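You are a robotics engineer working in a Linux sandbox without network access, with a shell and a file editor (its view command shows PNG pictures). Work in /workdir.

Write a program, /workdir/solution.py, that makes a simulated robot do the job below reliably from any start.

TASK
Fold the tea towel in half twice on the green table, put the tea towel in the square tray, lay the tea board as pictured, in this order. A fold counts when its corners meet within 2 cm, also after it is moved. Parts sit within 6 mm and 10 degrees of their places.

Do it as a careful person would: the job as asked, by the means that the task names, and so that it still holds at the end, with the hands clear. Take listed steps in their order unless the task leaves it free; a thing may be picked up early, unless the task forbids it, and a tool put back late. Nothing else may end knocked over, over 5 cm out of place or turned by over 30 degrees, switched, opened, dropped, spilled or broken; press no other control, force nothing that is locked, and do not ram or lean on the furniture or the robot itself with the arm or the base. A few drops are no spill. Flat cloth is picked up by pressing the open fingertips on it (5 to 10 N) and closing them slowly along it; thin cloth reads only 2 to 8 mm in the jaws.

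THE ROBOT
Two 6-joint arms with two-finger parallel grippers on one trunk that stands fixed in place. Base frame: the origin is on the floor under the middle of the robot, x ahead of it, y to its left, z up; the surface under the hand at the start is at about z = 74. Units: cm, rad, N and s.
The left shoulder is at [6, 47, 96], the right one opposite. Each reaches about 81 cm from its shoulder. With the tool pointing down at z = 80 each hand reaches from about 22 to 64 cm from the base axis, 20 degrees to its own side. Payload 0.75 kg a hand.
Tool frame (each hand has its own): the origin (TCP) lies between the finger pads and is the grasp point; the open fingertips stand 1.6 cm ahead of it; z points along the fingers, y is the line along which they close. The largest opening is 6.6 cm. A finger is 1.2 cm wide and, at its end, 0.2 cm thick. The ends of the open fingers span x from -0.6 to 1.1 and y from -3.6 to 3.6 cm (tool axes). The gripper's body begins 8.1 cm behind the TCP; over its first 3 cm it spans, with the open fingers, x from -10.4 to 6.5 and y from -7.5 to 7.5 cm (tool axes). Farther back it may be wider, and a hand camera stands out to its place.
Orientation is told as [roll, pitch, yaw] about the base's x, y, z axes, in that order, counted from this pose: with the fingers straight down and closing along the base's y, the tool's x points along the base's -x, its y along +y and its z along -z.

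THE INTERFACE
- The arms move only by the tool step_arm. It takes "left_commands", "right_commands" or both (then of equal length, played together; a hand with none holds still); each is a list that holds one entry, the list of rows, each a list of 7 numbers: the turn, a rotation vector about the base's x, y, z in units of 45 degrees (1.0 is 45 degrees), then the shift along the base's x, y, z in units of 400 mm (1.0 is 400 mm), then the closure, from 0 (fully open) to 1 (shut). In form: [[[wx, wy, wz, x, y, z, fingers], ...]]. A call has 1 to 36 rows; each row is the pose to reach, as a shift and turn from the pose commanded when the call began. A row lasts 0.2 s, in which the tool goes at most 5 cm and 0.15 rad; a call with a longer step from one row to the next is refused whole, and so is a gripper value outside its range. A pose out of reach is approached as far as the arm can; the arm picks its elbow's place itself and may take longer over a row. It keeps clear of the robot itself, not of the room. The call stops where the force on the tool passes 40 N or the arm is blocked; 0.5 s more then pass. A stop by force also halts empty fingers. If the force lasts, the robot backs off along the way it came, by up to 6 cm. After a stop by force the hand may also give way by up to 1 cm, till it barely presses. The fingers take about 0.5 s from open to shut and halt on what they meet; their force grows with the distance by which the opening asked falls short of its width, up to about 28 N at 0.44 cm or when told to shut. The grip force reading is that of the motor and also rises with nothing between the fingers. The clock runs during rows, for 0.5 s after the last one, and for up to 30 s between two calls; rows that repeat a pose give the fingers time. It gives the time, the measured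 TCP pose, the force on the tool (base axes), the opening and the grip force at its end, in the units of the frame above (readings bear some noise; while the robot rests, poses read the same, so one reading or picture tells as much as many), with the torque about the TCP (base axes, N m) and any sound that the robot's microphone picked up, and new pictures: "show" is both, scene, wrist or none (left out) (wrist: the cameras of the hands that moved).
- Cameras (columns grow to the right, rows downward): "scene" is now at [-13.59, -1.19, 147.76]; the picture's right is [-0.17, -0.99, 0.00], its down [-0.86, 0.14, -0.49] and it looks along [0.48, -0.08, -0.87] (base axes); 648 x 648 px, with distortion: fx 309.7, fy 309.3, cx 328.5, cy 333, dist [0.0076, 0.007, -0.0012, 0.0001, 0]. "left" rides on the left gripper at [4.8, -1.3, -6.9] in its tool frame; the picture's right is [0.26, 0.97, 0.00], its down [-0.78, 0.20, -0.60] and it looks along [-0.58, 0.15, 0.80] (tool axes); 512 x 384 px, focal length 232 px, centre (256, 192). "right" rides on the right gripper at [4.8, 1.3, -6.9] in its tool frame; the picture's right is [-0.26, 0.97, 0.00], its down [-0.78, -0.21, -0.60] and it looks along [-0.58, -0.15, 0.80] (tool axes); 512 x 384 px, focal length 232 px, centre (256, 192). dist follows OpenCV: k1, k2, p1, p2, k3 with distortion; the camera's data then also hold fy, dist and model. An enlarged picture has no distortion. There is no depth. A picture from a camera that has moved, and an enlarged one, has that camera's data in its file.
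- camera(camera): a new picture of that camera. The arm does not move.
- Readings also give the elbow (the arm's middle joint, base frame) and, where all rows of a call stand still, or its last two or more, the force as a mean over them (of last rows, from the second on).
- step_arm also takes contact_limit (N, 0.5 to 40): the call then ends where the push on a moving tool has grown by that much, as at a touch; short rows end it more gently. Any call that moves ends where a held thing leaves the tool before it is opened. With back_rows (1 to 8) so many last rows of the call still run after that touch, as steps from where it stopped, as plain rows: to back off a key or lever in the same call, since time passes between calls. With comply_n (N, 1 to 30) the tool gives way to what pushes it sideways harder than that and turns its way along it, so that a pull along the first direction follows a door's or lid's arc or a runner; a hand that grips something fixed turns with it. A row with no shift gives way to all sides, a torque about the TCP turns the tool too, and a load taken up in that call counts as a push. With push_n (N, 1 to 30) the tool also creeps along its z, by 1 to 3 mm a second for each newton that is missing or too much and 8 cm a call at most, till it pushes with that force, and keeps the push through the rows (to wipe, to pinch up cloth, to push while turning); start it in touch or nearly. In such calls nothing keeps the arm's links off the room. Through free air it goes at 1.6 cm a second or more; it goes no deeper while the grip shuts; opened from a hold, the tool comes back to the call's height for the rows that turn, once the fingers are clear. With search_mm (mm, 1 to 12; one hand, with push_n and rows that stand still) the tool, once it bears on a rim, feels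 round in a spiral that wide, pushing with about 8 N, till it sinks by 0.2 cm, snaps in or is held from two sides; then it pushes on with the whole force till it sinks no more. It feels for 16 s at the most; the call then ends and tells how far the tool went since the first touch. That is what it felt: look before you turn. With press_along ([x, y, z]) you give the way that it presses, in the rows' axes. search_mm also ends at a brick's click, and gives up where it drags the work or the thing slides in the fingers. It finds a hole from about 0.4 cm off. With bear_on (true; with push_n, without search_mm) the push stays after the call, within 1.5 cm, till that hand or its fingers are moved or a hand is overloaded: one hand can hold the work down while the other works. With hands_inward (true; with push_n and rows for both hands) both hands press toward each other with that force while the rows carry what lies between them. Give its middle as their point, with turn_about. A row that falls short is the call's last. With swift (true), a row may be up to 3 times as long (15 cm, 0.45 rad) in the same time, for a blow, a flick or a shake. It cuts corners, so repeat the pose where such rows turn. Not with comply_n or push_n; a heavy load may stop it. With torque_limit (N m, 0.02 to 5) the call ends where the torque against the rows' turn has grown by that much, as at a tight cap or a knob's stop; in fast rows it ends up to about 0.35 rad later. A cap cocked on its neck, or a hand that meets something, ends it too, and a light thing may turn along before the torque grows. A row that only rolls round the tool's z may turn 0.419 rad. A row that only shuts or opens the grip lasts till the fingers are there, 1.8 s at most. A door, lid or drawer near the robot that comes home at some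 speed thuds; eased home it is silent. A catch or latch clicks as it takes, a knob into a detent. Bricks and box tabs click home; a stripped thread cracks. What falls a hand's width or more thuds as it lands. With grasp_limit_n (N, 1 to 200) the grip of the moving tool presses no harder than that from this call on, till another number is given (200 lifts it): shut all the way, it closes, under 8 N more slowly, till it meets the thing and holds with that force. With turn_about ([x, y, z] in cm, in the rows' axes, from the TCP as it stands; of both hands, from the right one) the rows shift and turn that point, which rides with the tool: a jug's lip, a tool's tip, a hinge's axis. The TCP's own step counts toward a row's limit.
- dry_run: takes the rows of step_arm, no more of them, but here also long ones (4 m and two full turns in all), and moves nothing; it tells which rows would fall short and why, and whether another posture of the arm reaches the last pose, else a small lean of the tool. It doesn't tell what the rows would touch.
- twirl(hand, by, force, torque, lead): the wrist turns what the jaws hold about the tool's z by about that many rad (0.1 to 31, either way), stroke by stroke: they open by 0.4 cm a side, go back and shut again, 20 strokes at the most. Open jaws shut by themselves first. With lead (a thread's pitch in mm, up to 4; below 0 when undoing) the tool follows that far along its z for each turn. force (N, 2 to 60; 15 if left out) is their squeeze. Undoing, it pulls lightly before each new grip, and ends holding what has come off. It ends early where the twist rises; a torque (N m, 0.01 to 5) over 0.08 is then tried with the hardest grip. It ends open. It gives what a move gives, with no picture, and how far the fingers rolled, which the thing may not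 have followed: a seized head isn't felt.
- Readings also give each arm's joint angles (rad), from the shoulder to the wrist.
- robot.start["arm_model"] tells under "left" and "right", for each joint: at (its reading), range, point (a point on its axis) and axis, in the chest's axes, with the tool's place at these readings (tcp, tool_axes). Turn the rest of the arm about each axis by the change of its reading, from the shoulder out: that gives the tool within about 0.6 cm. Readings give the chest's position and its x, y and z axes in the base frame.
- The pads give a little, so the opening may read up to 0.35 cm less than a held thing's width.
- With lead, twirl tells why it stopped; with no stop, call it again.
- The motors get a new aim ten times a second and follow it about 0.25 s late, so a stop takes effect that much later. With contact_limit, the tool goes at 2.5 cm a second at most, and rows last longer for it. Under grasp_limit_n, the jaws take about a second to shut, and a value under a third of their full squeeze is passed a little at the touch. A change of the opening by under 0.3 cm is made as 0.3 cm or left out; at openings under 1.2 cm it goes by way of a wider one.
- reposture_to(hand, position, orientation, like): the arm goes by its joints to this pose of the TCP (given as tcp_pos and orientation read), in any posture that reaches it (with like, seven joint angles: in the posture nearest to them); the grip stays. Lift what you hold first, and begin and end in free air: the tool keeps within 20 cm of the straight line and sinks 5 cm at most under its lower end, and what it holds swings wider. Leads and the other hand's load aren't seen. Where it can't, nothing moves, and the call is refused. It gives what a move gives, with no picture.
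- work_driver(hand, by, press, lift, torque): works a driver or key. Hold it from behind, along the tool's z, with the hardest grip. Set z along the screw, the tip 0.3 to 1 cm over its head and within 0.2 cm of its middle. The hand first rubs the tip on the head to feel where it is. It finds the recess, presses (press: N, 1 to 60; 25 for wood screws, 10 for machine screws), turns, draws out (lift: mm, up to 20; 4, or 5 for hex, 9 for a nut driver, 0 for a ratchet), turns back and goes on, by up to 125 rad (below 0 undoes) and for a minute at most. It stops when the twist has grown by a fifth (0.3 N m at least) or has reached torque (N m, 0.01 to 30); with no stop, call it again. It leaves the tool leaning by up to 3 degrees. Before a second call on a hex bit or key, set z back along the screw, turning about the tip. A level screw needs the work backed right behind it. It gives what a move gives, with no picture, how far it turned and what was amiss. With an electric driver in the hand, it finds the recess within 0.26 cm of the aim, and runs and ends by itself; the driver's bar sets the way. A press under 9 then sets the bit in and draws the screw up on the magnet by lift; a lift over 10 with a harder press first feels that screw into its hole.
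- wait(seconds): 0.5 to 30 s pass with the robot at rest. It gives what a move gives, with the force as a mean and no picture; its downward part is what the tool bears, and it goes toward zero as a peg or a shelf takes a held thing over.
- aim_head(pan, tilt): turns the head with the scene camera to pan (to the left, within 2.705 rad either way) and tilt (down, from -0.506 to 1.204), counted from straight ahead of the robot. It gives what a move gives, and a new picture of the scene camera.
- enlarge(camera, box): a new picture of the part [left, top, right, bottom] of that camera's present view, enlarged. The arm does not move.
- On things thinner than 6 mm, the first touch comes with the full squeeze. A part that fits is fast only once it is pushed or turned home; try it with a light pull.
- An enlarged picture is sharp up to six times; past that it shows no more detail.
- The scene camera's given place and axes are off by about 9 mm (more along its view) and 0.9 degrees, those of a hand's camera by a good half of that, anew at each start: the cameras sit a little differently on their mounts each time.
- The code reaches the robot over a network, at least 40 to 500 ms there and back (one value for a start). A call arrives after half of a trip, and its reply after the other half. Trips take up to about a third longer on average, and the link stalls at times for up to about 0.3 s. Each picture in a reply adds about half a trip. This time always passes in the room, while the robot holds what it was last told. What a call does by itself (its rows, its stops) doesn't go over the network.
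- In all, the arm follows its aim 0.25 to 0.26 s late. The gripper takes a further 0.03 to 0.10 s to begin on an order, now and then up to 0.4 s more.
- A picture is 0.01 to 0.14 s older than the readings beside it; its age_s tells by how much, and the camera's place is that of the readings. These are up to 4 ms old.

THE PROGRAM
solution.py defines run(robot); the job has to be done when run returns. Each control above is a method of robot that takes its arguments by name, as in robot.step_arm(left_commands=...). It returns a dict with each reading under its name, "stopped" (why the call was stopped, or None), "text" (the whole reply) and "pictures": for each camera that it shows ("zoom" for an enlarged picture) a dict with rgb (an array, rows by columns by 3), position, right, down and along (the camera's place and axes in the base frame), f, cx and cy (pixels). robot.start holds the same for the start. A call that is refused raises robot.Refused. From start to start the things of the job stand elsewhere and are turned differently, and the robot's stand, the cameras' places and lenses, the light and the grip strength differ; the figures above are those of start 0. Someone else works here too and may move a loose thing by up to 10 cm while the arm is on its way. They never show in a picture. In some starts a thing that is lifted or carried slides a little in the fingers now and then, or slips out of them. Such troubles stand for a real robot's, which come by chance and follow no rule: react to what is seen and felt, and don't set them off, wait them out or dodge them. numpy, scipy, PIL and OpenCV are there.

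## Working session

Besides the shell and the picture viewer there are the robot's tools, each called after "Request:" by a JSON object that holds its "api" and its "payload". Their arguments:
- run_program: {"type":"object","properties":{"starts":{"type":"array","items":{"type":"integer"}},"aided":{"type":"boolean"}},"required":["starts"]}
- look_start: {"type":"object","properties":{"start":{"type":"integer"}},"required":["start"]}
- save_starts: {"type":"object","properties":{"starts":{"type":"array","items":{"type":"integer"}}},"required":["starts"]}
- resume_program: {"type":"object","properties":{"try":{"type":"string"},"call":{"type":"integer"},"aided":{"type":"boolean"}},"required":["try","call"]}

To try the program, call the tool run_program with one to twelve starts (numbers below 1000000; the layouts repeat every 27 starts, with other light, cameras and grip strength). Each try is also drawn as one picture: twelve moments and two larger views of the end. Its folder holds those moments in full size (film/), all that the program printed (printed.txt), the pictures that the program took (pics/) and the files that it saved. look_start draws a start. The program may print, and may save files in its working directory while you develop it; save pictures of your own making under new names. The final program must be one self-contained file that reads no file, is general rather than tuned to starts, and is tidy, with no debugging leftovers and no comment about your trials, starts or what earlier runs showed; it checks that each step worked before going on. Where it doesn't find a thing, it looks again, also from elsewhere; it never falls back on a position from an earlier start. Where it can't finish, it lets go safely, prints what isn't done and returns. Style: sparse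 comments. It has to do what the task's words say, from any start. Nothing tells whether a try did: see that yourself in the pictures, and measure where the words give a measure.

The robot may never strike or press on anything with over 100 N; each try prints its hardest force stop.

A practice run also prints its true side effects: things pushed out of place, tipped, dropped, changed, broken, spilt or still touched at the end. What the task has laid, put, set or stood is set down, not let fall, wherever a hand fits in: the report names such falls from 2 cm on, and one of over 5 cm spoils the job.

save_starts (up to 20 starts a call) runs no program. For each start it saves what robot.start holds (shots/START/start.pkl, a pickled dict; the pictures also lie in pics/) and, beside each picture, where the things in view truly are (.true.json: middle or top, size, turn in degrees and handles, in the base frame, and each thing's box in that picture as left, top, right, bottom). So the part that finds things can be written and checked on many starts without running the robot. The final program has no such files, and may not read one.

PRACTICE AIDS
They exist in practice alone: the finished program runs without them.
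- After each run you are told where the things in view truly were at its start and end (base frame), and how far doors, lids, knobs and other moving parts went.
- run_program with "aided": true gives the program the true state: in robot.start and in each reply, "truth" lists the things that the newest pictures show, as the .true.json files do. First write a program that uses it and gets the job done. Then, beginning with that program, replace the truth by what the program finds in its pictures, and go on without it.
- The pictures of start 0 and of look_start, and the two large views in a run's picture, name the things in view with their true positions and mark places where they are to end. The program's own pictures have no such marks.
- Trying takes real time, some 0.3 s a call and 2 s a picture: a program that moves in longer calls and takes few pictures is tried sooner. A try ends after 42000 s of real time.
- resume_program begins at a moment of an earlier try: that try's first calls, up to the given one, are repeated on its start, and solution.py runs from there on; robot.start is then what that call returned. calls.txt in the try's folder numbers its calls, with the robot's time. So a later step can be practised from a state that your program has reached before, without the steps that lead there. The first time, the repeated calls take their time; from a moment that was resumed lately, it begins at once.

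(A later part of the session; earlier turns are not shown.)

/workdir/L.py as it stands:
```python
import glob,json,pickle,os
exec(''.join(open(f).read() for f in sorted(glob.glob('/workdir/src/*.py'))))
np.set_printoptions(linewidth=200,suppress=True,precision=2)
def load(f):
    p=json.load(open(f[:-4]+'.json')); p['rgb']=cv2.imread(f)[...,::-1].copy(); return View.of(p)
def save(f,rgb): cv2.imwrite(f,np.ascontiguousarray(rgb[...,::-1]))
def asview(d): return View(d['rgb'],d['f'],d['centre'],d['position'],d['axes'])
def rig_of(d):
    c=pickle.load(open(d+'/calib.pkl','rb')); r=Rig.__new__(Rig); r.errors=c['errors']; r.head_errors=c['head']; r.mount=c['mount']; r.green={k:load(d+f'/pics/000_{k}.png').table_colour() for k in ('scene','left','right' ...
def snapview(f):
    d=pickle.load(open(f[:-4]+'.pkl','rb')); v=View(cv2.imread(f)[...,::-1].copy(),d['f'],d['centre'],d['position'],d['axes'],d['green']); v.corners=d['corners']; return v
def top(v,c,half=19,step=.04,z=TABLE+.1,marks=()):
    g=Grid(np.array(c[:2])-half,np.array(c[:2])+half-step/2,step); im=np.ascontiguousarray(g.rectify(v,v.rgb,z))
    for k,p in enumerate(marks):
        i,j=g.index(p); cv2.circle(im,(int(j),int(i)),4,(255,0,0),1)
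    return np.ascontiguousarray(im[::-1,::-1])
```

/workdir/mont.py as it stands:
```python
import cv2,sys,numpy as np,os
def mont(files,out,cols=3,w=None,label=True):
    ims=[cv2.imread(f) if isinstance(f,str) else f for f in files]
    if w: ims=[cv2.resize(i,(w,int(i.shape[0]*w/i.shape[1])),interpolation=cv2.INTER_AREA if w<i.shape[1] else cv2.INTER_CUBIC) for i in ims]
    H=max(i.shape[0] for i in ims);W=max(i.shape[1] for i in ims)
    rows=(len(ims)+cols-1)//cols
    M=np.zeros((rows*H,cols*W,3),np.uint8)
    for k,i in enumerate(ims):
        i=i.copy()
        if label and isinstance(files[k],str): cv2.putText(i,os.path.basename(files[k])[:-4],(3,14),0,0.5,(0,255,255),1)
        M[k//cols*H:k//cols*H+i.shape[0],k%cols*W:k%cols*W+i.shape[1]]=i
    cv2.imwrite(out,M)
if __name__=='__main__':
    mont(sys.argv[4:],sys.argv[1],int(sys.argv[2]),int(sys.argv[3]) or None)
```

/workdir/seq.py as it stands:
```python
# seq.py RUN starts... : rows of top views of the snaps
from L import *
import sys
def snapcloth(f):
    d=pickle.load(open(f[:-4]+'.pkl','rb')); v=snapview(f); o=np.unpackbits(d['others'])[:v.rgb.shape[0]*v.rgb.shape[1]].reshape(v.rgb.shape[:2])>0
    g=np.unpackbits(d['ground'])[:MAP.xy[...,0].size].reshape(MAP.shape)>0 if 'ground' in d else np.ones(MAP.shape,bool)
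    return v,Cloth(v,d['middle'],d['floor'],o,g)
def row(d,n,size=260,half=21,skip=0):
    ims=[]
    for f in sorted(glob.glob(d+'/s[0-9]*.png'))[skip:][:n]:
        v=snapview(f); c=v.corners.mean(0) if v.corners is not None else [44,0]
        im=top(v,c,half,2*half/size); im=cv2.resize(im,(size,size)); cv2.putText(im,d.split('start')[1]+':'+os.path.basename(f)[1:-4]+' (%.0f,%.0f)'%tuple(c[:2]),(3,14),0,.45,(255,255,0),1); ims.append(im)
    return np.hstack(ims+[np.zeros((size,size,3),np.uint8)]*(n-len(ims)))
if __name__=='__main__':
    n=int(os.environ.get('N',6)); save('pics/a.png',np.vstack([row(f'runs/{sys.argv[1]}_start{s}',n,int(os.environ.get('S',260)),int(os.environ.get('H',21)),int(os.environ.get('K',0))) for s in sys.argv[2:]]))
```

```bash
cd /workdir; cat exp/t3.py exp/e18.py; cat exp/v1.py; cat build.sh; cat src/a_core.py | sed -n 150,462p
```

```text
def fingers(rig,h):
    p,a=rig.pose(h); o=rig.opening(h)/2
    return np.round([p+a@(PAD+[0,s*o,0])-[0,0,TABLE] for s in (1,-1)],2).tolist()
def watch_folder(detail=False):
    trace(Folder,'fetch','unpinch','spread_by_one','stretch','trail','put_down','fold_once','fold_again','to_tray','lies_flat')
    def wrapm(name,after,before=None):
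        f=getattr(Folder,name)
        def g(self,*a,**k):
            if before: before(self,*a)
            r=f(self,*a,**k); after(self,r,*a); return r
        setattr(Folder,name,g)
    def after_pinch(self,r,grips,*a):
        log(f'#{self.rig.robot.n} t={self.rig.robot.t} pinch',r,[(h,g.xy,round(np.degrees(g.yaw)),round(np.degrees(g.pitch)),'tip-aim',self.tips(h)-at(g.xy,TABLE),self.rig.opening(h)) for h,g in grips.items()])
    wrapm('pinch',after_pinch)
    def after_plan(self,r,cloth,*a): log('   plan',round(float(next(cloth.pairs())[0]),1),r and r[1:])
    wrapm('plan_spreading',after_plan)
    if detail:
        def mid(self): 
            hs=[h for h in HANDS if self.tips(h)[2]<TABLE+25] or HANDS; return np.mean([self.tips(h) for h in hs],0)
        def sn(self,tag): m=mid(self); snap(self.rig,m[:2],tag,13,max(TABLE,m[2]-6))
        def after_follow(self,r,steps):
            log('      follow',r,[(h,self.tips(h)-[0,0,TABLE],'err',self.rig.position(h)-p[0]) for h,p in steps[-1].items()])
            if len(steps)>1: sn(self,'f')
        wrapm('follow',after_follow)
        wrapm('press',lambda self,r,grips,*a:log('      pressed',[(h,self.tips(h)-at(g.xy,TABLE)) for h,g in grips.items()]))
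    def look(self,points,margin=3.0,floor=TABLE):
        rig=self.rig; view=rig.look("scene",at(points,floor),margin); t=rig.robot.truth.get('tea towel',{})
        n=f's{rig.robot.n:03d}'; cv2.imwrite(n+'.png',view.rgb[...,::-1]); tr=towel_truth(rig) if t else None
        pickle.dump(dict(f=view.f,centre=view.centre,position=view.position,axes=view.axes,green=view.green,corners=tr,floor=floor,ground=np.packbits(self.scene.ground),middle=(np.min(points,0)+np.max(points,0))/2,others=np.packbits(grown(self.scene.pixels_of_things(view),3))),open(n+'.pkl','wb'))
        log(f'#{rig.robot.n} t={rig.robot.t} rt={time.time()-_t0:.0f} SNAP',None if tr is None else np.round(tr-[0,0,TABLE],1).tolist(),'top',t.get('top_z'))
        return Cloth(view,(np.min(points,0)+np.max(points,0))/2,floor,grown(self.scene.pixels_of_things(view),3),self.scene.ground)
    Folder.look=look
def flaws(cl,w,l):
    try: log('   flaws',cl.flaws(w,l),'corners',cl.corners.tolist() and np.round(cl.corners,1).tolist())
    except Trouble as e: log('   flaws',e)
def mism(rig):
    c=towel_truth(rig); return np.round(np.sort(cdist(c,c)[np.triu_indices(4,1)]),1).tolist()
def resume(robot,path,detail=True):
    d=pickle.load(open(path,'rb')); robot,rig,scene=load_state(robot,path); watch_folder(detail)
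    F=Folder.__new__(Folder); F.rig,F.scene,F.porter=rig,scene,Porter(rig,scene); F.__dict__.update(d['folder']); F.map_room()
    return robot,rig,scene,F
import os
def rel(rig,out=AHEAD,order=None):
    c=towel_truth(rig); d=c[:,:2]-c[:,:2].mean(0); o=dict(zip('TABU',order))
    return ' '.join(f'{n}({d[o[n]]@out:.1f},{d[o[n]]@left_of(out):.1f},z{c[o[n],2]-TABLE:.1f})' for n in 'ATUB')+' top %.1f'%(rig.robot.truth['tea towel']['top_z']-TABLE)
def layers(c0,far):
    d=c0[:,:2]-c0[:,:2].mean(0); s=1 if far=='right' else -1
    return [int(np.argmax(d@(s*np.array(w)))) for w in ([1,1],[-1,1],[-1,-1],[1,-1])]
def strip_rel(rig,o):
    c=towel_truth(rig); return f'T-A {np.round(c[o[0]]-c[o[1]],1)[:2]} U-B {np.round(c[o[3]]-c[o[2]],1)[:2]}'
def absl(rig,o):
    c=towel_truth(rig)[o]-[0,0,TABLE]; return ' '.join(f'{n}({p[0]:.1f},{p[1]:.1f},z{p[2]:.1f})' for n,p in zip('ATUB',c[[1,0,3,2]]))
def say2(*a): print(*a); log('>>>',*a)
class Enough(Exception): pass
def start_number(): return int(os.getcwd().split('start')[-1].split('/')[0].split('_')[0]) if 'start' in os.getcwd() else 0
def instrument(robot,rig,scene,F,limit=1e9,cycles=9,shots=True):
    prep=F.prepare; S=dict(k=0,phase=0,last=0,cycle=0,spin=0.)
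    def prepare():
        cl=prep(); S['k']+=1; save_state(rig,scene,f"st{robot.n+1:03d}",folder={k:getattr(F,k) for k in ('place','strip','square','headroom')},o=S.get('o'))
        log('   area %.2f'%(cl.area/TOWEL**2))
        return cl
    F.prepare=prepare
    def hook(name,f):
        g=getattr(F,name); setattr(F,name,lambda *a,**k:f(g,*a,**k))
    def carrying(g,grip,c): r=g(grip,c); S['spin']=r[1][1]; log('   carrying %.1f'%r[0],round(grip.pitch,2),round(grip.yaw,2),np.array(r[1][1:])); return r
    hook('plan_carrying',carrying)
    def turnplan(g,c):
        r=g(c)
        if S['phase']==2: log('   turning %.1f'%r[0],np.round(c,1).tolist(),r[1] and [(h[0],round(p.gather.pitch,2),round(p.entry.pitch,2),round(p.end.pitch,2),round(p.entry.yaw,2),round(p.end.yaw,2),np.abs(p.steps-TURN).max(0).round(2).tolist()) for h,p in r[1].items()])
        return r
    hook('plan_turning',turnplan)
    def halving(g,c,far): r=g(c,far); S.setdefault('fars',{})[far]=r[0]; S['far']=min(S['fars'],key=S['fars'].get); log('   halving',far,r[0],r[2]); return r
    hook('plan_halving',halving)
    def slide(g,gr,s): log('   slide',[(h,x.xy,round(x.pitch,2),np.atleast_2d(s[h])[-1]) for h,x in gr.items()]); return g(gr,s)
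    hook('slide',slide)
    def passes(g,*a):
        if robot.t>limit: raise Enough()
        return g(*a)
    hook('plan_spreading',passes)
    def spread(g):
        S['cycle']+=1
        if S['cycle']>cycles: raise Enough()
        k=S['k']; r=g(); say2('flat after',S['k']-k-1,'t',robot.t); return r
    hook('spread',spread)
    def shot(tag,wrists=''):
        if not shots: return
        hands=HANDS if S['phase']==2 else ['left']; tag=tag if S['phase']==2 else 't'+tag
        tp=[rig.position(h)+TIP*rig.axes(h)[:,2] for h in hands]; m=np.mean(tp,0); snap(rig,m[:2],tag,15,max(TABLE,m[2]-6))
        log('   @',tag,'jaws',*[rig.opening(h) for h in hands],'tips',*[np.round(p-[0,0,TABLE],1) for p in tp],absl(rig,S['o']))
        for h in hands:
            if h[0] in wrists: p=F.tips(h); snap(rig,p[:2],tag+h[0].upper(),6.5,p[2]+1.0,h)
    def phase(n):
        def f(g,*a,**k):
            S['phase']=S['last']=n
            if n==1: S['c0']=towel_truth(rig); S['fars']={}; log('   before',mism(rig))
            try: return g(*a,**k)
            finally:
                S['phase']=0
                if n==1: S['o']=layers(S['c0'],S['far']); log('LAYERS',S['o'])
        return f
    hook('fold_once',phase(1)); hook('fold_again',phase(2)); hook('to_tray',phase(3))
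    def stage(g,cl,len_):
        r=g(cl,len_); o=S['o']
        try: fl=cl.flaws(TOWEL/2,TOWEL/2); fl=f'{np.round(fl[0],1)} {fl[1]:.1f} {fl[2]:.1f} ev {cl.evenness():.2f} corners {np.round(cl.corners,1).tolist()}'
        except Trouble: fl='-'
        log('   @ stage',r,absl(rig,o),fl); m=mism(rig)
        say2(('','fold1','fold2','tray')[S['last']],'stage',r,*((m[1],strip_rel(rig,o)) if m[2]>20 else (m[-1],rel(rig,heading(S['spin']) if S['last']==3 else AHEAD,o))))
        if r and r==S.get('force'): S['force']=None; say2('FORCED redo'); return 0
        return r
    hook('stage',stage)
    def clamp(g,*a):
        r=g(*a); say2('jaws',[rig.opening(h) for h in a[0]]) if not r else log('   jaws',[rig.opening(h) for h in a[0]]); shot('took','l'); return r
    hook('clamp',clamp)
    def enter(g,*a): r=g(*a); shot('in','lr'); return r
    hook('enter',enter)
    def follow(g,steps,**k):
        r=g(steps,**k)
        if S['phase']==2 and k.get('rows')==3: shot('rise','lr')
        if S['phase']==2 and k.get('rows')==4 or S['phase']==3 and k.get('speed')==1.8: shot('land')
        return r
    hook('follow',follow)
    def pressed(g,grips,push):
        r=g(grips,push)
        if S['phase']>=2: log('      press',*[np.round(F.tips(h)-at(x.xy,x.floor),2) for h,x in grips.items()])
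        if S['phase']==3 and 'left' in grips and shots: p=F.tips('left'); snap(rig,p[:2],'toutL',6.5,p[2]+1.0,'left')
        return r
    hook('press',pressed)
    def taking(g,c): r=g(c); S['phase']==3 and log('   taking %.1f'%r[0],np.round(c,1).tolist()); return r
    hook('plan_taking',taking)
    global turning
    turn0=turning
    def turning(hand,grip,start,corners,steps):
        r=turn0(hand,grip,start,corners,steps)
        if S['phase']==2 and rig.closure['left']==1: log('   @ aim',hand,np.round(corners,2).tolist(),'start',start,'grip',grip.xy,'end',np.round(r[-1][0]+TIP*r[-1][1][:,2],2))
        return r
    return S
def keep(rig,v,tag,**kw):
    cv2.imwrite(f'w{rig.robot.n:04d}_{tag}.jpg',v.rgb[...,::-1],[cv2.IMWRITE_JPEG_QUALITY,95]); pickle.dump(dict(f=v.f,centre=v.centre,position=v.position,axes=v.axes,green=v.green,**kw),open(f'w{rig.robot.n:04d}_{tag}.pkl','wb'))
def watch_board():
    trace(Porter,'take','carry','set_aside','search','judge','recheck','make_way')
    for name in ('set_down','travel'):
        def w(f,name=name):
            def g(self,*a):
                r=f(self,*a)
                if not r: log('   FAILED',name)
                return r
            return g
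        setattr(Porter,name,w(getattr(Porter,name)))
    lk=Rig.look
    def look(self,*a,**k): self.robot.view=lk(self,*a,**k); return self.robot.view
    Rig.look=look
    for name in ('observe','in_hand'):
        def w(f,name=name):
            def g(self,hand,a,*b):
                r=f(self,hand,a,*b); kind=a if b else a.kind; exp=b[0] if b else a.foot; got=r[0] if b else (r.foot if r else None)
                t=true_of(self.rig,self.scene,kind,exp); keep(self.rig,self.rig.robot.view,name,kind=kind.name,exp=exp,true=t)
                log(f'   #{self.rig.robot.n} {name} {kind.name} exp',exp,'seen-exp',None if got is None else got-exp,'true-exp',t and t[0]-exp,'tilt',t and t[1],'lev %.1f'%np.degrees(norm(turn_vector(r[1]))) if b else '' if not r else f'{np.degrees(r.tilt):.1f} proof {r.proof:.2f}','open',self.rig.opening(hand))
                return r
            return g
        setattr(Porter,name,w(getattr(Porter,name)))
    fb=Scene.follow_board
    def follow_board(self,view):
        b=self.board; fb(self,view); t=self.rig.robot.truth.get('bamboo tea board')
        if b is not self.board: log('   BOARD moved',self.board-b,'true-mine',t and np.array(t['centre'][:2])-self.rig.robot.gauge-self.board[:2])
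    Scene.follow_board=follow_board
def board_only(robot):
    robot,rig,scene=begin(robot); watch_board(); P=Porter(rig,scene)
    try: P.lay_board()
    except Trouble as e: say2('trouble',e); give_up(rig)
    except Exception: log(traceback.format_exc()); print('crash'); give_up(rig)
    final_report(rig,scene); say2('t',robot.t)
def whole(robot,limit,cycles,shots=True,force=None,board_until=1e9):
    robot,rig,scene=begin(robot); watch_folder(); watch_board(); trace(Folder,'smooth','comb','swivel','retrieve','rub','iron','shift','take_end'); trace(Porter,'pull')
    P=Porter(rig,scene); F=Folder(rig,scene,P); log('zone',F.place,F.strip,F.square); instrument(robot,rig,scene,F,limit,cycles,shots)['force']=force
    for step in (F.fold_and_stow,P.lay_board):
        if step==P.lay_board and robot.t>board_until: return
        try: step()
        except Enough: say2('enough'); rig.park()
        except Trouble as e: say2('trouble',e); give_up(rig)
        except Exception: log(traceback.format_exc()); print('crash'); give_up(rig)
    final_report(rig,scene)
w=3.8
q=p+w/2*up+(-0.8)*UP
rig.move({h:[(q,ax,w)]},rows=4); sh('b')
rig.move({h:[(q+2*(back+.15*UP),ax,None)]},rows=2); sh('c')
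rig.move({h:[(q+4*back+1.8*UP,ax,None)]},rows=2); sh('d')
rig.move({h:[(rig.position(h)+3*UP-3*ax[:,2],None,None)]},rows=2); sh('e')
rig.park()
#!/bin/bash
# build.sh            -> final; build.sh exp/eN.py -> with dev hooks
cd /workdir
if [ -z "$1" ]; then cat src/*.py > solution.py; else cat src/*.py exp/dev.py "$@" > solution.py; fi
python3 -c "import ast;ast.parse(open('solution.py').read())"
def sag(q):
    return np.array([0.0, 0.03 * np.sin(q[1]), 0.0, 0.0, 0.0, 0.0])


def within_limits(aims):
    """Split the steps of all hands where one is too long for a row."""
    split = {hand: rows[:1] for hand, rows in aims.items()}
    for k in range(len(next(iter(aims.values()))) - 1):
        steps = {hand: (rows[k + 1][0] - rows[k][0], turn_vector(rows[k + 1][1] @ rows[k][1].T))
                 for hand, rows in aims.items()}
        count = 1 + int(max(max(norm(shift) / 4.9, norm(spin) / 0.147) for shift, spin in steps.values()))
        for hand, (shift, spin) in steps.items():
            position, axes, _ = aims[hand][k]
            split[hand] += [(position + part * shift, turn(part * spin) @ axes, aims[hand][k + 1][2])
                            for part in np.arange(1, count + 1) / count]
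    return split


def strain(hand, position, axes, twist=1.0):
    """How near a pose is to the arm's limits: 0 is easy, above 1 is out of reach."""
    q = inverse(hand, position, axes)
    stretch = norm(position - HAND_LENGTH * axes[:, 2] - SHOULDER[hand])
    return max(0.0, (stretch - 55) / 4.3, (21 - stretch) / 4, (q[1] - 1.25) / 0.14, (abs(q[3]) - twist) / 0.6,
               (q[4] - 1.8) / 0.27, (0.45 - q[4]) / 0.25, (abs(q[5]) - 2.0 - 0.2 * twist) / 0.6)


def lean_to_reach(hand, point, stretch=58.0):
    """The least outward lean that brings the TCP to a point."""
    toward = bearing(hand, point)
    for lean in np.arange(0, 1.3, 0.02):
        if norm(point - HAND_LENGTH * tool(0, lean, toward)[:, 2] - SHOULDER[hand]) < stretch:
            break
    return lean


# ---------------------------------------------------------------- pictures

class View:
    """A picture with its pinhole camera; axes holds right, down and along as columns."""

    def __init__(self, rgb, f, centre, position, axes, green=None):
        self.rgb, self.f, self.centre = rgb, f, np.asarray(centre, float)
        self.position, self.axes, self.green = position, axes, green

    @classmethod
    def of(cls, picture):
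        u, _, v = np.linalg.svd(np.stack([picture[k] for k in ("right", "down", "along")], 1))
        return cls(picture["rgb"], picture["f"], [picture["cx"] - 0.5, picture["cy"] - 0.5],
                   np.array(picture["position"], float), u @ v)

    def placed(self, position, axes, green=None):
        return View(self.rgb, self.f, self.centre, position, axes, green)

    def table_colour(self):
        colours = Grid(*WORK_AREA, 0.5).rectify(self, self.rgb, TABLE).reshape(-1, 3).astype(np.float32)
        red, green, blue = colours.T
        return np.median(colours[(2 * green > 1.06 * (red + blue)) & (green > 0.95 * red) & (green > 40)], 0) + 2

    @cached_property
    def levels(self):
        """Log colours, with the green table at zero."""
        return np.log((cv2.GaussianBlur(self.rgb.astype(np.float32), (0, 0), 1.0) + 2) / self.green)

    @cached_property
    def tones(self):
        light = self.levels[..., 1]
        red, blue = self.levels[..., 0] - light, self.levels[..., 2] - light
        grey = (red > 0.06) & (red < 0.3) & (blue > -0.08) & (blue < 0.3)
        clay = (red > 0.4) & (red + blue > 0.33)
        cloth = (red + blue > 0.12) & (red < 0.26) & (blue > 0.0)
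        masks = {"green": np.hypot(red, blue) < 0.085, "clay": clay, "dark clay": clay & (light < -1.45),
                 "wood": (blue < -0.25) & (np.abs(red + blue) < 0.2), "white": grey & (light > -0.45),
                 "steel": grey | ((light < -1.2) & (red < 0.4) & (blue > -0.1)), "cloth": cloth,
                 "blue": cloth & (blue > 0.125), "navy": cloth & (blue > 0.33), "lit": light > -0.4,
                 "seen": self.rgb.max(-1) > 0}
        return {name: mask.astype(np.float32) for name, mask in masks.items()}

    def project(self, points):
        local = (points - self.position) @ self.axes
        return self.centre + self.f * local[..., :2] / np.maximum(local[..., 2:], 0.1)

    def ray(self, pixels):
        return at((np.asarray(pixels) - self.centre) / self.f, 1.0) @ self.axes.T

    def on_plane(self, pixels, z):
        rays = self.ray(pixels)
        return self.position + rays * ((z - self.position[2]) / np.minimum(rays[..., 2:], -1e-3))

    def pixels_per_cm(self, points):
        return self.f / np.maximum((points - self.position) @ self.axes[:, 2], 0.1)

    def inside(self, pixels, margin=1):
        return np.all((pixels >= margin) & (pixels < np.array(self.rgb.shape[1::-1]) - 1 - margin), -1)


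def sample(image, pixels):
    pixels = np.asarray(pixels, np.float32)
    return cv2.remap(image, pixels[..., 0], pixels[..., 1], cv2.INTER_LINEAR)


def disc(radius):
    size = 2 * int(round(radius)) + 1
    return cv2.getStructuringElement(cv2.MORPH_ELLIPSE, (size, size))


def grown(mask, radius):
    return cv2.dilate(np.uint8(mask), disc(radius)) > 0


def shrunk(mask, radius):
    return cv2.erode(np.uint8(mask), disc(radius)) > 0


class Grid:
    """A patch of a level plane as an array: rows along x, columns along y."""

    def __init__(self, low, high, step):
        self.low, self.step = np.asarray(low, float), step
        axes = [np.arange(a, b, step) for a, b in zip(low, high)]
        self.xy = np.stack(np.meshgrid(*axes, indexing="ij"), -1)
        self.shape = self.xy.shape[:2]

    def rectify(self, view, image, z):
        return sample(image, view.project(at(self.xy, z)))

    def read(self, image, xy):
        index = (np.asarray(xy)[..., :2] - self.low) / self.step
        flat = ndimage.map_coordinates(image, index.reshape(-1, 2).T, order=1)
        return flat.reshape(index.shape[:-1])

    def index(self, xy):
        index = np.round((np.asarray(xy)[..., :2] - self.low) / self.step).astype(int)
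        return tuple(np.moveaxis(np.clip(index, 0, np.array(self.shape) - 1), -1, 0))

    def distance_to(self, mask):
        return cv2.distanceTransform(np.uint8(~mask), cv2.DIST_L2, cv2.DIST_MASK_PRECISE).clip(0, 1e3) * self.step

    def outline(self, mask):
        return self.low + self.step * cv2.convexHull(np.argwhere(mask).astype(np.int32))[:, 0]

    def peak(self, image):
        return self.xy[np.unravel_index(np.argmax(image), self.shape)]

    def ring_mean(self, image, inner, outer):
        n = int(outer / self.step) + 1
        radius = np.hypot(*np.mgrid[-n:n + 1, -n:n + 1]) * self.step
        kernel = ((radius >= inner) & (radius <= outer)).astype(np.float32)
        return cv2.filter2D(image.astype(np.float32), -1, kernel / kernel.sum(), borderType=cv2.BORDER_CONSTANT)


# ---------------------------------------------------------------- the robot

class Rig:
    """The robot in true coordinates: readings and commands pass through the calibration."""

    def __init__(self, robot):
        self.robot, self.reading = robot, robot.start
        self.errors = {hand: ARM_USUAL for hand in HANDS}
        self.head_errors = np.zeros(6)
        self.closure = {hand: 0.0 for hand in HANDS}
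        self.aim = {hand: self.joints(hand) - sag(self.joints(hand)) for hand in HANDS}
        self.lens = {name: View.of(picture) for name, picture in robot.start["pictures"].items()}
        self.green = {name: view.table_colour() for name, view in self.lens.items()}
        self.mount = {}
        for hand in HANDS:
            position, axes = self.read_pose(hand)
            self.mount[hand] = (axes.T @ (self.lens[hand].position - position), axes.T @ self.lens[hand].axes)

    def read_pose(self, hand):
        axes = Rotation.from_euler("xyz", self.reading[hand + "_orientation"]).as_matrix() @ FINGERS_DOWN
        return np.array(self.reading[hand + "_tcp_pos"]), axes

    def pose(self, hand):
        return true_pose(hand, *self.read_pose(hand), self.errors[hand])

    def position(self, hand):
        return self.pose(hand)[0]

    def axes(self, hand):
        return self.pose(hand)[1]

    def opening(self, hand):
        return self.reading[hand + "_opening"]

    def true_camera(self, camera, view, errors=None):
        """Where a camera really is, given the place that came with its picture."""
        if camera == "scene":
            errors = self.head_errors if errors is None else errors
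            return view.position + errors[3:], turn(errors[:3]) @ view.axes
        errors = self.errors[camera] if errors is None else errors
        offset, turned = self.mount[camera]
        axes = view.axes @ turned.T
        position, axes = true_pose(camera, view.position - axes @ offset, axes, errors)
        return position + axes @ (offset + errors[9:12]), axes @ turned @ turn(errors[6:9])

    def calibrated(self, camera, view):
        return view.placed(*self.true_camera(camera, view), self.green[camera])

    def camera_now(self, camera):
        lens = self.lens[camera]
        if camera != "scene":
            position, axes = self.read_pose(camera)
            lens = lens.placed(position + axes @ self.mount[camera][0], axes @ self.mount[camera][1])
        return self.calibrated(camera, lens)

    def aim_head(self, pan, tilt):
        self.reading = self.robot.aim_head(pan=pan, tilt=tilt)
        self.lens["scene"] = View.of(self.reading["pictures"]["scene"])

    def raw_look(self, camera, points, margin=0.0):
        """A picture enlarged on some points, with a margin in cm round them."""
        lens = self.camera_now(camera)
        size = np.array(lens.rgb.shape[1::-1])
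        points = np.reshape(points, (-1, 3))
        pixels, pad = lens.project(points), margin * lens.pixels_per_cm(points)[:, None]
        low, high = (pixels - pad).min(0), (pixels + pad).max(0)
        box = size * np.clip(np.max((high - low) / size), 1 / 6, 1)
        if box[0] > 0.9 * size[0] and camera != "scene":
            return View.of(self.robot.camera(camera=camera)["pictures"][camera])
        corner = np.clip((low + high - box) / 2, 0, size - box)
        reply = self.robot.enlarge(camera=camera, box=[int(v) for v in (*corner, *(corner + box))])
        return View.of(reply["pictures"]["zoom"])

    def look(self, camera, points, margin=0.0):
        return self.calibrated(camera, self.raw_look(camera, points, margin))

    def raw_panorama(self):
        """The whole work area as one sharp picture of the scene camera."""
        tiles = [self.raw_look("scene", at([[21, y + 19], [21, y - 19], [96, y]], TABLE), 2) for y in (-44, -6, 32)]
        f = max(tile.f for tile in tiles)
        lows = [-tile.centre * f / tile.f for tile in tiles]
        highs = [low + np.array(tile.rgb.shape[1::-1]) * f / tile.f for low, tile in zip(lows, tiles)]
        origin = np.min(lows, 0)
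        size = tuple((np.max(highs, 0) - origin).astype(int).tolist())
        canvas = np.zeros((size[1], size[0], 3), np.uint8)
        for tile, low in zip(tiles, lows):
            affine = np.c_[np.eye(2) * f / tile.f, low - origin]
            covered = cv2.warpAffine(np.full(tile.rgb.shape[:2], 255, np.uint8), affine, size) == 255
            canvas[covered] = cv2.warpAffine(tile.rgb, affine, size)[covered]
        return View(canvas, f, -origin, tiles[0].position, tiles[0].axes)

    def joints(self, hand):
        return inverse(hand, *self.read_pose(hand))

    def play(self, tracks, **options):
        """Run rows of true (position, axes, closure) for one or both hands; tells why it stopped."""
        before = {hand: self.joints(hand) for hand in tracks}
        aims, ends = {}, {}
        for hand, rows in tracks.items():
            q = before[hand]
            slack = np.clip(q - sag(q) - self.aim[hand], -friction(q), friction(q))
            aims[hand] = [(*forward(hand, q - slack - sag(q)), self.closure[hand])]
            for position, axes, closure in rows:
                last, q = q, inverse(hand, *nominal_pose(hand, position, axes, self.errors[hand]))
                slack = np.clip(slack - 8 * wrap(q - last), -friction(q), friction(q))
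                aims[hand].append((*forward(hand, q - slack - sag(q)), closure))
            ends[hand] = q, slack
        stopped = self.send(within_limits(aims), options)
        for hand in tracks:
            q, (end, slack) = self.joints(hand), ends[hand]
            slid = (np.abs(q - before[hand]) > 0.004) & (np.abs(slack) >= friction(end)) | ("push_n" in options)
            self.aim[hand] = q - sag(q) - np.clip(slack + ~slid * (q - end), -friction(q), friction(q))
        return stopped

    def send(self, aims, options):
        for first in range(0, len(next(iter(aims.values()))) - 1, 36):
            commands = {}
            for hand, rows in aims.items():
                (position, axes, _), *rows = rows[first:first + 37]
                commands[hand + "_commands"] = [[
                    [*(turn_vector(a @ axes.T) / (np.pi / 4)).tolist(), *((p - position) / 40).tolist(),
                     float(np.clip(closure, 0, 1))] for p, a, closure in rows]]
                self.closure[hand] = rows[-1][2]
            self.reading = self.robot.step_arm(**commands, **options)
            if self.reading["stopped"]:
                return self.reading["stopped"]
        return None

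    def move(self, goals, speed=4.2, spin=0.125, rows=1, **options):
        """Go through waypoints (position, axes, opening) in straight lines; None keeps a value."""
        state = {}
        for hand in goals:
            position, axes = self.pose(hand)
            state[hand] = np.r_[position, lean_and_yaw(hand, position, axes), self.closure[hand]]
        tracks = {hand: [] for hand in goals}
        for waypoints in zip(*goals.values()):
            ends = {}
            for hand, (position, axes, opening) in zip(goals, waypoints):
                end = ends[hand] = state[hand].copy()
                if position is not None:
                    end[:3] = position
                if axes is not None:
                    end[3:6] = lean_and_yaw(hand, end[:3], axes)
                if opening is not None:
                    end[6] = 1 - opening / JAW
            count = int(np.ceil(max(rows, *(max(norm((ends[h] - state[h])[:3]) / speed,
                                                norm((ends[h] - state[h])[3:6]) / spin) for h in goals))))
            for hand in goals:
                for s in np.linspace(state[hand], ends[hand], count + 1)[1:]:
                    tracks[hand].append((s[:3], turn([s[3], s[4], 0]) @ tool(s[5]), s[6]))
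            state = ends
        return self.play(tracks, **options)

    def go(self, hand, position=None, axes=None, opening=None, **options):
        return self.move({hand: [(position, axes, opening)]}, **options)

    def park(self, hands=HANDS):
        goals = {}
        for hand in hands:
            position = self.position(hand)
            raised = at(position, max(position[2], 92))
            goals[hand] = [(raised, None, None), (PARK[hand], tool(bearing(hand, PARK[hand])), JAW)]
        self.move(goals)
```

```bash
cd /workdir; cat sv.py | head -30; cat tl.py | head -30; ls runs/083_start74 | grep -v pkl | sed -n 1,200p | tr '\n' ' '; grep -n '>>>' runs/083_start74/log.txt
```

```text
# sv.py RUN start:n,n,... ... : top views of numbered snaps with outline fit
from L import *
import sys
from mont import mont
from seq import snapcloth
run=sys.argv[1]; ims=[]; W=int(os.environ.get('W',330)); H=float(os.environ.get('H',22))
for a in sys.argv[2:]:
    s,ns=a.split(':'); d=f'runs/{run}_start{s}'
    for n in ns.split(','):
        f=glob.glob(d+'/s%03d*.png'%int(n))[0]; v=snapview(f); c=pickle.load(open(f[:-4]+'.pkl','rb')).get('middle',v.corners.mean(0))
        im=cv2.resize(top(v,c,H,2*H/W,marks=v.corners),(W,W)); cv2.putText(im,s+' '+n+' (%.0f,%.0f)'%tuple(c[:2]),(5,16),0,.5,(255,255,0),1); ims.append(im[...,::-1].copy())
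mont(ims,'pics/a.png',int(os.environ.get('C',4)))
import sys,glob,cv2,numpy as np,os
from mont import mont
run=sys.argv[1]; tags=sys.argv[2].split(','); ims=[]
for s in sys.argv[3:]:
    d=f'runs/{run}_start{s}'; fs=sorted(glob.glob(d+'/s[0-9]*.png'),key=lambda f:int(os.path.basename(f)[1:].split('_')[0].split('.')[0]))
    for t in tags:
        nxt=t.endswith('+'); t0=t.rstrip('+'); k=[i for i,f in enumerate(fs) if f.endswith('_'+t0+'.png')]
        if not k or k[-1]+nxt>=len(fs): ims.append(np.zeros((10,10,3),np.uint8)+0); ims[-1]=cv2.resize(ims[-1],(W,W)); continue
        im=cv2.imread(fs[k[-1]+nxt]); W=int(os.environ.get('W',330))
        if t0[-1] in 'LR': im=np.uint8(255*(im[::-1,::-1]/255)**.5)
        im=cv2.resize(im,(W,W*im.shape[0]//im.shape[1]),interpolation=cv2.INTER_AREA); cv2.putText(im,s+' '+t,(5,16),0,.55,(0,255,255),2); ims.append(im)
mont(ims,'pics/a.png',int(os.environ.get('C',len(tags))))
calls.txt film film.png log.txt pics printed.txt s090.png s103.png s128.png s141.png s154.png s167.png s180.png s197.png s205_rise.png s206_riseL.png s207_riseR.png s222_in.png s223_inL.png s224_inR.png s226_took.png s227_tookL.png s231_took.png s232_tookL.png s236_took.png s237_tookL.png s238.png s241_land.png s250.png s261_toutL.png s266_toutL.png s269_tin.png s270_tinL.png s273_ttook.png s274_ttookL.png s278_tland.png s287.png s293.png s312.png s325.png s352.png s371.png s384.png s397.png s410.png s423.png s436.png s449.png s462.png s475.png s492.png s504_rise.png s505_riseL.png s506_riseR.png s517_in.png s518_inL.png s519_inR.png s521_took.png s522_tookL.png s526_took.png s527_tookL.png s531_took.png s532_tookL.png s533.png s536_land.png s545.png s551.png s564.png s584.png solution.py w0026_observe.jpg w0032_in_hand.jpg w0042_observe.jpg w0048_in_hand.jpg w0058_observe.jpg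 w0065_in_hand.jpg w0075_observe.jpg w0081_in_hand.jpg 65:>>> flat after 5 t 316.9
81:>>> fold1 stage 1 0.9 T-A [0.4 0.8] U-B [ 0.3 -0.1]
119:>>> fold2 stage 2 15.3 A(-6.3,-9.5,z0.8) T(2.1,2.9,z0.6) U(2.4,3.1,z0.1) B(1.7,3.4,z0.1) top 3.4
142:>>> tray stage 0 22.1 A(-11.0,-12.1,z0.6) T(4.1,3.8,z1.2) U(4.0,4.1,z0.6) B(2.9,4.1,z0.6) top 3.6
212:>>> flat after 10 t 841.5
232:>>> fold1 stage 1 1.7 T-A [-0.7  1.3] U-B [-0.5  1.1]
270:>>> fold2 stage 0 1.9 A(-0.5,0.3,z1.3) T(0.1,0.9,z0.4) U(-0.1,-0.2,z0.1) B(0.5,-1.0,z0.3) top 3.9
289:>>> enough
```

```bash
cd /workdir; for s in 54 55 59 61 70 71 72 73 74 76 77 78; do echo "== $s"; grep  '>>>' runs/083_start$s/log.txt | cut -c1-150; done
```

```text
== 54
>>> flat after 5 t 334.6
>>> fold1 stage 1 0.5 T-A [-0.3 -0.1] U-B [-0.5 -0.1]
>>> fold2 stage 2 1.3 A(-0.5,0.4,z0.8) T(0.0,-0.2,z0.6) U(0.0,-0.1,z0.3) B(0.5,-0.0,z0.1) top 1.6
>>> tray stage 3 0.8 A(-0.2,0.3,z1.2) T(0.2,-0.1,z0.9) U(0.1,-0.0,z0.7) B(-0.0,-0.2,z0.6) top 2.9
>>> FORCED redo
>>> flat after 10 t 1074.4
>>> fold1 stage 1 0.6 T-A [-0.2  0.5] U-B [-0.1 -0.1]
>>> fold2 stage 2 1.1 A(-0.3,0.1,z0.9) T(-0.4,0.2,z0.3) U(0.4,-0.2,z0.3) B(0.4,-0.1,z0.1) top 2.0
>>> tray stage 0 1.9 A(-0.5,0.8,z1.0) T(-0.4,0.6,z0.6) U(0.8,-0.5,z0.7) B(0.2,-0.8,z0.6) top 5.2
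>>> enough
== 55
>>> flat after 4 t 245.1
>>> fold1 stage 1 1.3 T-A [0.9 0.9] U-B [0.8 0.4]
>>> fold2 stage 1 1.4 T-A [0.7 1.2] U-B [0.6 0.5]
>>> jaws [0.17]
>>> fold2 stage 1 1.6 T-A [0.8 1.4] U-B [0.6 0.4]
>>> jaws [0.0]
>>> fold2 stage 1 1.6 T-A [0.7 1.4] U-B [0.5 0.4]
>>> jaws [0.14]
>>> fold2 stage 0 1.3 T-A [0.8 1. ] U-B [0.6 0.4]
>>> enough
== 59
>>> flat after 4 t 257.8
>>> fold1 stage 1 1.4 T-A [1.2 0.8] U-B [ 0.4 -0.1]
>>> fold2 stage 1 1.4 T-A [0.8 1.2] U-B [0.3 0.1]
>>> fold2 stage 0 1.9 A(-0.5,-0.8,z0.7) T(0.1,-0.8,z0.5) U(0.3,0.8,z0.2) B(-0.1,0.8,z0.1) top 2.3
>>> flat after 6 t 618.0
>>> fold1 stage 0 3.1 T-A [-3.1  0.4] U-B [-1.  1.]
>>> enough
== 61
>>> flat after 4 t 249.7
>>> fold1 stage 1 0.6 T-A [-0.3  0.3] U-B [-0.5  0.4]
>>> fold2 stage 2 1.9 A(-0.6,0.5,z0.9) T(-0.5,0.5,z0.5) U(0.5,-0.3,z0.2) B(0.8,-0.5,z0.1) top 1.9
>>> tray stage 0 4.9 A(0.2,1.5,z1.0) T(-0.2,1.5,z0.6) U(1.5,0.2,z0.6) B(-1.5,-3.1,z0.6) top 2.7
>>> flat after 17 t 986.8
>>> fold1 stage 0 4.7 T-A [-2.9  3.7] U-B [-1.7  1.6]
>>> enough
== 70
>>> flat after 35 t 1194.0
>>> fold1 stage 1 1.3 T-A [-0.1  0.6] U-B [-0.5 -0.3]
>>> FORCED redo
>>> enough
== 71
>>> flat after 7 t 361.6
>>> fold1 stage 1 1.1 T-A [-0.4  0.9] U-B [-0.6  0.8]
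>>> jaws [0.13]
>>> fold2 stage 1 0.9 T-A [-0.3  0.3] U-B [-0.7  0.6]
>>> jaws [0.18]
>>> fold2 stage 1 0.9 T-A [-0.5 -0.1] U-B [-0.8  0.5]
>>> fold2 stage 2 2.8 A(-0.4,-0.8,z2.5) T(0.0,0.0,z1.9) U(0.0,0.5,z0.2) B(0.4,0.3,z0.1) top 2.5
>>> tray stage 0 2.5 A(0.6,-0.6,z2.7) T(0.4,0.4,z1.5) U(-0.6,0.2,z0.7) B(-0.4,0.0,z0.6) top 3.8
>>> flat after 6 t 890.4
>>> fold1 stage 0 3.2 T-A [1.7 0.3] U-B [ 1.5 -2.8]
>>> enough
== 72
>>> flat after 3 t 245.3
>>> fold1 stage 1 2.3 T-A [-0.5 -2.2] U-B [-0.2  0.1]
>>> fold2 stage 1 2.1 T-A [-0.4 -2.1] U-B [-0.3  0.1]
>>> jaws [0.0]
>>> fold2 stage 1 1.9 T-A [-0.3 -1.9] U-B [-0.2  0.1]
>>> jaws [0.16]
>>> fold2 stage 1 2.1 T-A [ 0.1 -2.1] U-B [-0.1  0. ]
>>> jaws [0.16]
>>> fold2 stage 1 2.3 T-A [-0.1 -2.3] U-B [-0.1  0. ]
>>> fold2 stage 0 8.9 A(3.0,-0.1,z3.1) T(-4.0,-4.9,z1.5) U(0.5,2.6,z0.3) B(0.6,2.6,z0.1) top 4.6
>>> enough
== 73
>>> flat after 9 t 403.5
>>> fold1 stage 1 0.9 T-A [-0.6  0.1] U-B [-0.8  0. ]
>>> fold2 stage 0 2.0 A(-0.8,1.0,z1.0) T(0.3,-0.3,z0.4) U(0.0,-0.4,z0.3) B(0.5,-0.3,z0.1) top 2.5
>>> flat after 14 t 1074.6
>>> fold1 stage 0 3.0 T-A [2.9 0.7] U-B [ 0.9 -1. ]
>>> enough
== 74
>>> flat after 5 t 316.9
>>> fold1 stage 1 0.9 T-A [0.4 0.8] U-B [ 0.3 -0.1]
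>>> fold2 stage 2 15.3 A(-6.3,-9.5,z0.8) T(2.1,2.9,z0.6) U(2.4,3.1,z0.1) B(1.7,3.4,z0.1) top 3.4
>>> tray stage 0 22.1 A(-11.0,-12.1,z0.6) T(4.1,3.8,z1.2) U(4.0,4.1,z0.6) B(2.9,4.1,z0.6) top 3.6
>>> flat after 10 t 841.5
>>> fold1 stage 1 1.7 T-A [-0.7  1.3] U-B [-0.5  1.1]
>>> fold2 stage 0 1.9 A(-0.5,0.3,z1.3) T(0.1,0.9,z0.4) U(-0.1,-0.2,z0.1) B(0.5,-1.0,z0.3) top 3.9
>>> enough
== 76
>>> flat after 4 t 210.0
>>> fold1 stage 1 1.7 T-A [0.5 1.6] U-B [0.6 0.2]
>>> jaws [0.17]
>>> fold2 stage 1 1.2 T-A [0.3 1.1] U-B [0.6 0.3]
>>> jaws [0.17]
>>> fold2 stage 1 0.7 T-A [0.2 0.6] U-B [0.5 0.3]
>>> jaws [0.17]
>>> fold2 stage 0 0.5 T-A [0.2 0.5] U-B [0.4 0.3]
>>> enough
== 77
>>> trouble the towel could not be spread
== 78
>>> flat after 12 t 457.4
>>> fold1 stage 1 1.4 T-A [-1.3  0.4] U-B [-0.5  0.9]
>>> fold2 stage 0 1.4 T-A [-1.4 -0.3] U-B [-1.   0.9]
>>> flat after 13 t 923.8
>>> fold1 stage 1 1.9 T-A [ 0.4 -1.9] U-B [-0.6  0.7]
>>> fold2 stage 0 2.0 T-A [ 1.  -1.7] U-B [-0.8  0.5]
>>> enough
```

```bash
cd /workdir; python3 sv.py 083 74:250,545 54:615 73:250 2>&1 | tail -3; ls runs/083_start54 | grep -v pkl | tr '\n' ' '; ls runs/083_start73 | grep -v pkl | tr '\n' ' '
```

```text
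    f=glob.glob(d+'/s%03d*.png'%int(n))[0]; v=snapview(f); c=pickle.load(open(f[:-4]+'.pkl','rb')).get('middle',v.corners.mean(0))
      ~~~~~~~~~~~~~~~~~~~~~~~~~~~~~~~~~^^^
IndexError: list index out of range
calls.txt film film.png log.txt pics printed.txt s091.png s104.png s133.png s146.png s159.png s172.png s185.png s202.png s214_rise.png s215_riseL.png s216_riseR.png s231_in.png s232_inL.png s233_inR.png s235_took.png s236_tookL.png s240_took.png s241_tookL.png s245_took.png s246_tookL.png s247.png s250_land.png s259.png s270_toutL.png s275_toutL.png s278_tin.png s279_tinL.png s282_ttook.png s283_ttookL.png s287_tland.png s296.png s302.png s326.png s339.png s361.png s394.png s415.png s438.png s459.png s477.png s490.png s503.png s516.png s534.png s542_rise.png s543_riseL.png s544_riseR.png s555_in.png s556_inL.png s557_inR.png s559_took.png s560_tookL.png s564_took.png s565_tookL.png s569_took.png s570_tookL.png s571.png s574_land.png s583.png s594_toutL.png s597_tin.png s598_tinL.png s601_ttook.png s602_ttookL.png s606_tland.png s615.png s621.png s640.png s653.png solution.py w0026_observe.jpg w0032_in_hand.jpg w0042_observe.jpg w0049_in_hand.jpg w0060_observe.jpg w0066_in_hand.jpg w0076_observe.jpg w0082_in_hand.jpg calls.txt film film.png log.txt pics printed.txt s090.png s103.png s126.png s139.png s152.png s165.png s178.png s196.png s209.png s222.png s235.png s253.png s265_rise.png s266_riseL.png s267_riseR.png s278_in.png s279_inL.png s280_inR.png s282_took.png s283_tookL.png s287_took.png s288_tookL.png s292_took.png s293_tookL.png s294.png s297_land.png s306.png s312.png s325.png s350.png s371.png s394.png s415.png s437.png s455.png s476.png s489.png s502.png s515.png s528.png s541.png s554.png s567.png s580.png s599.png s605.png s618.png solution.py w0026_observe.jpg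 w0032_in_hand.jpg w0042_observe.jpg w0048_in_hand.jpg w0058_observe.jpg w0065_in_hand.jpg w0075_observe.jpg w0081_in_hand.jpg 
```

```bash
cd /workdir; H=14 python3 sv.py 083 74:250,545 54:259,296,583,615 73:306 61:269 2>&1 | tail -3; ls runs/083_start61 | grep -v pkl | tr '\n' ' '
```

```text
    f=glob.glob(d+'/s%03d*.png'%int(n))[0]; v=snapview(f); c=pickle.load(open(f[:-4]+'.pkl','rb')).get('middle',v.corners.mean(0))
      ~~~~~~~~~~~~~~~~~~~~~~~~~~~~~~~~~^^^
IndexError: list index out of range
calls.txt film film.png log.txt pics printed.txt s092.png s105.png s129.png s142.png s155.png s168.png s186.png s198_rise.png s199_riseL.png s200_riseR.png s211_in.png s212_inL.png s213_inR.png s215_took.png s216_tookL.png s220_took.png s221_tookL.png s225_took.png s226_tookL.png s227.png s230_land.png s239.png s258_toutL.png s263_toutL.png s266_tin.png s267_tinL.png s270_ttook.png s271_ttookL.png s275_tland.png s284.png s290.png s309.png s322.png s345.png s366.png s385.png s410.png s432.png s453.png s474.png s487.png s500.png s513.png s526.png s539.png s552.png s565.png s578.png s591.png s604.png s622.png s628.png solution.py w0026_observe.jpg w0033_in_hand.jpg w0043_observe.jpg w0049_in_hand.jpg w0059_observe.jpg w0065_in_hand.jpg w0075_observe.jpg w0083_in_hand.jpg 
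```

```bash
cd /workdir; H=14 python3 sv.py 083 74:250,545 54:259,296,583,615 73:306 61:239 2>&1 | tail -3
```

```text
(no output)
```

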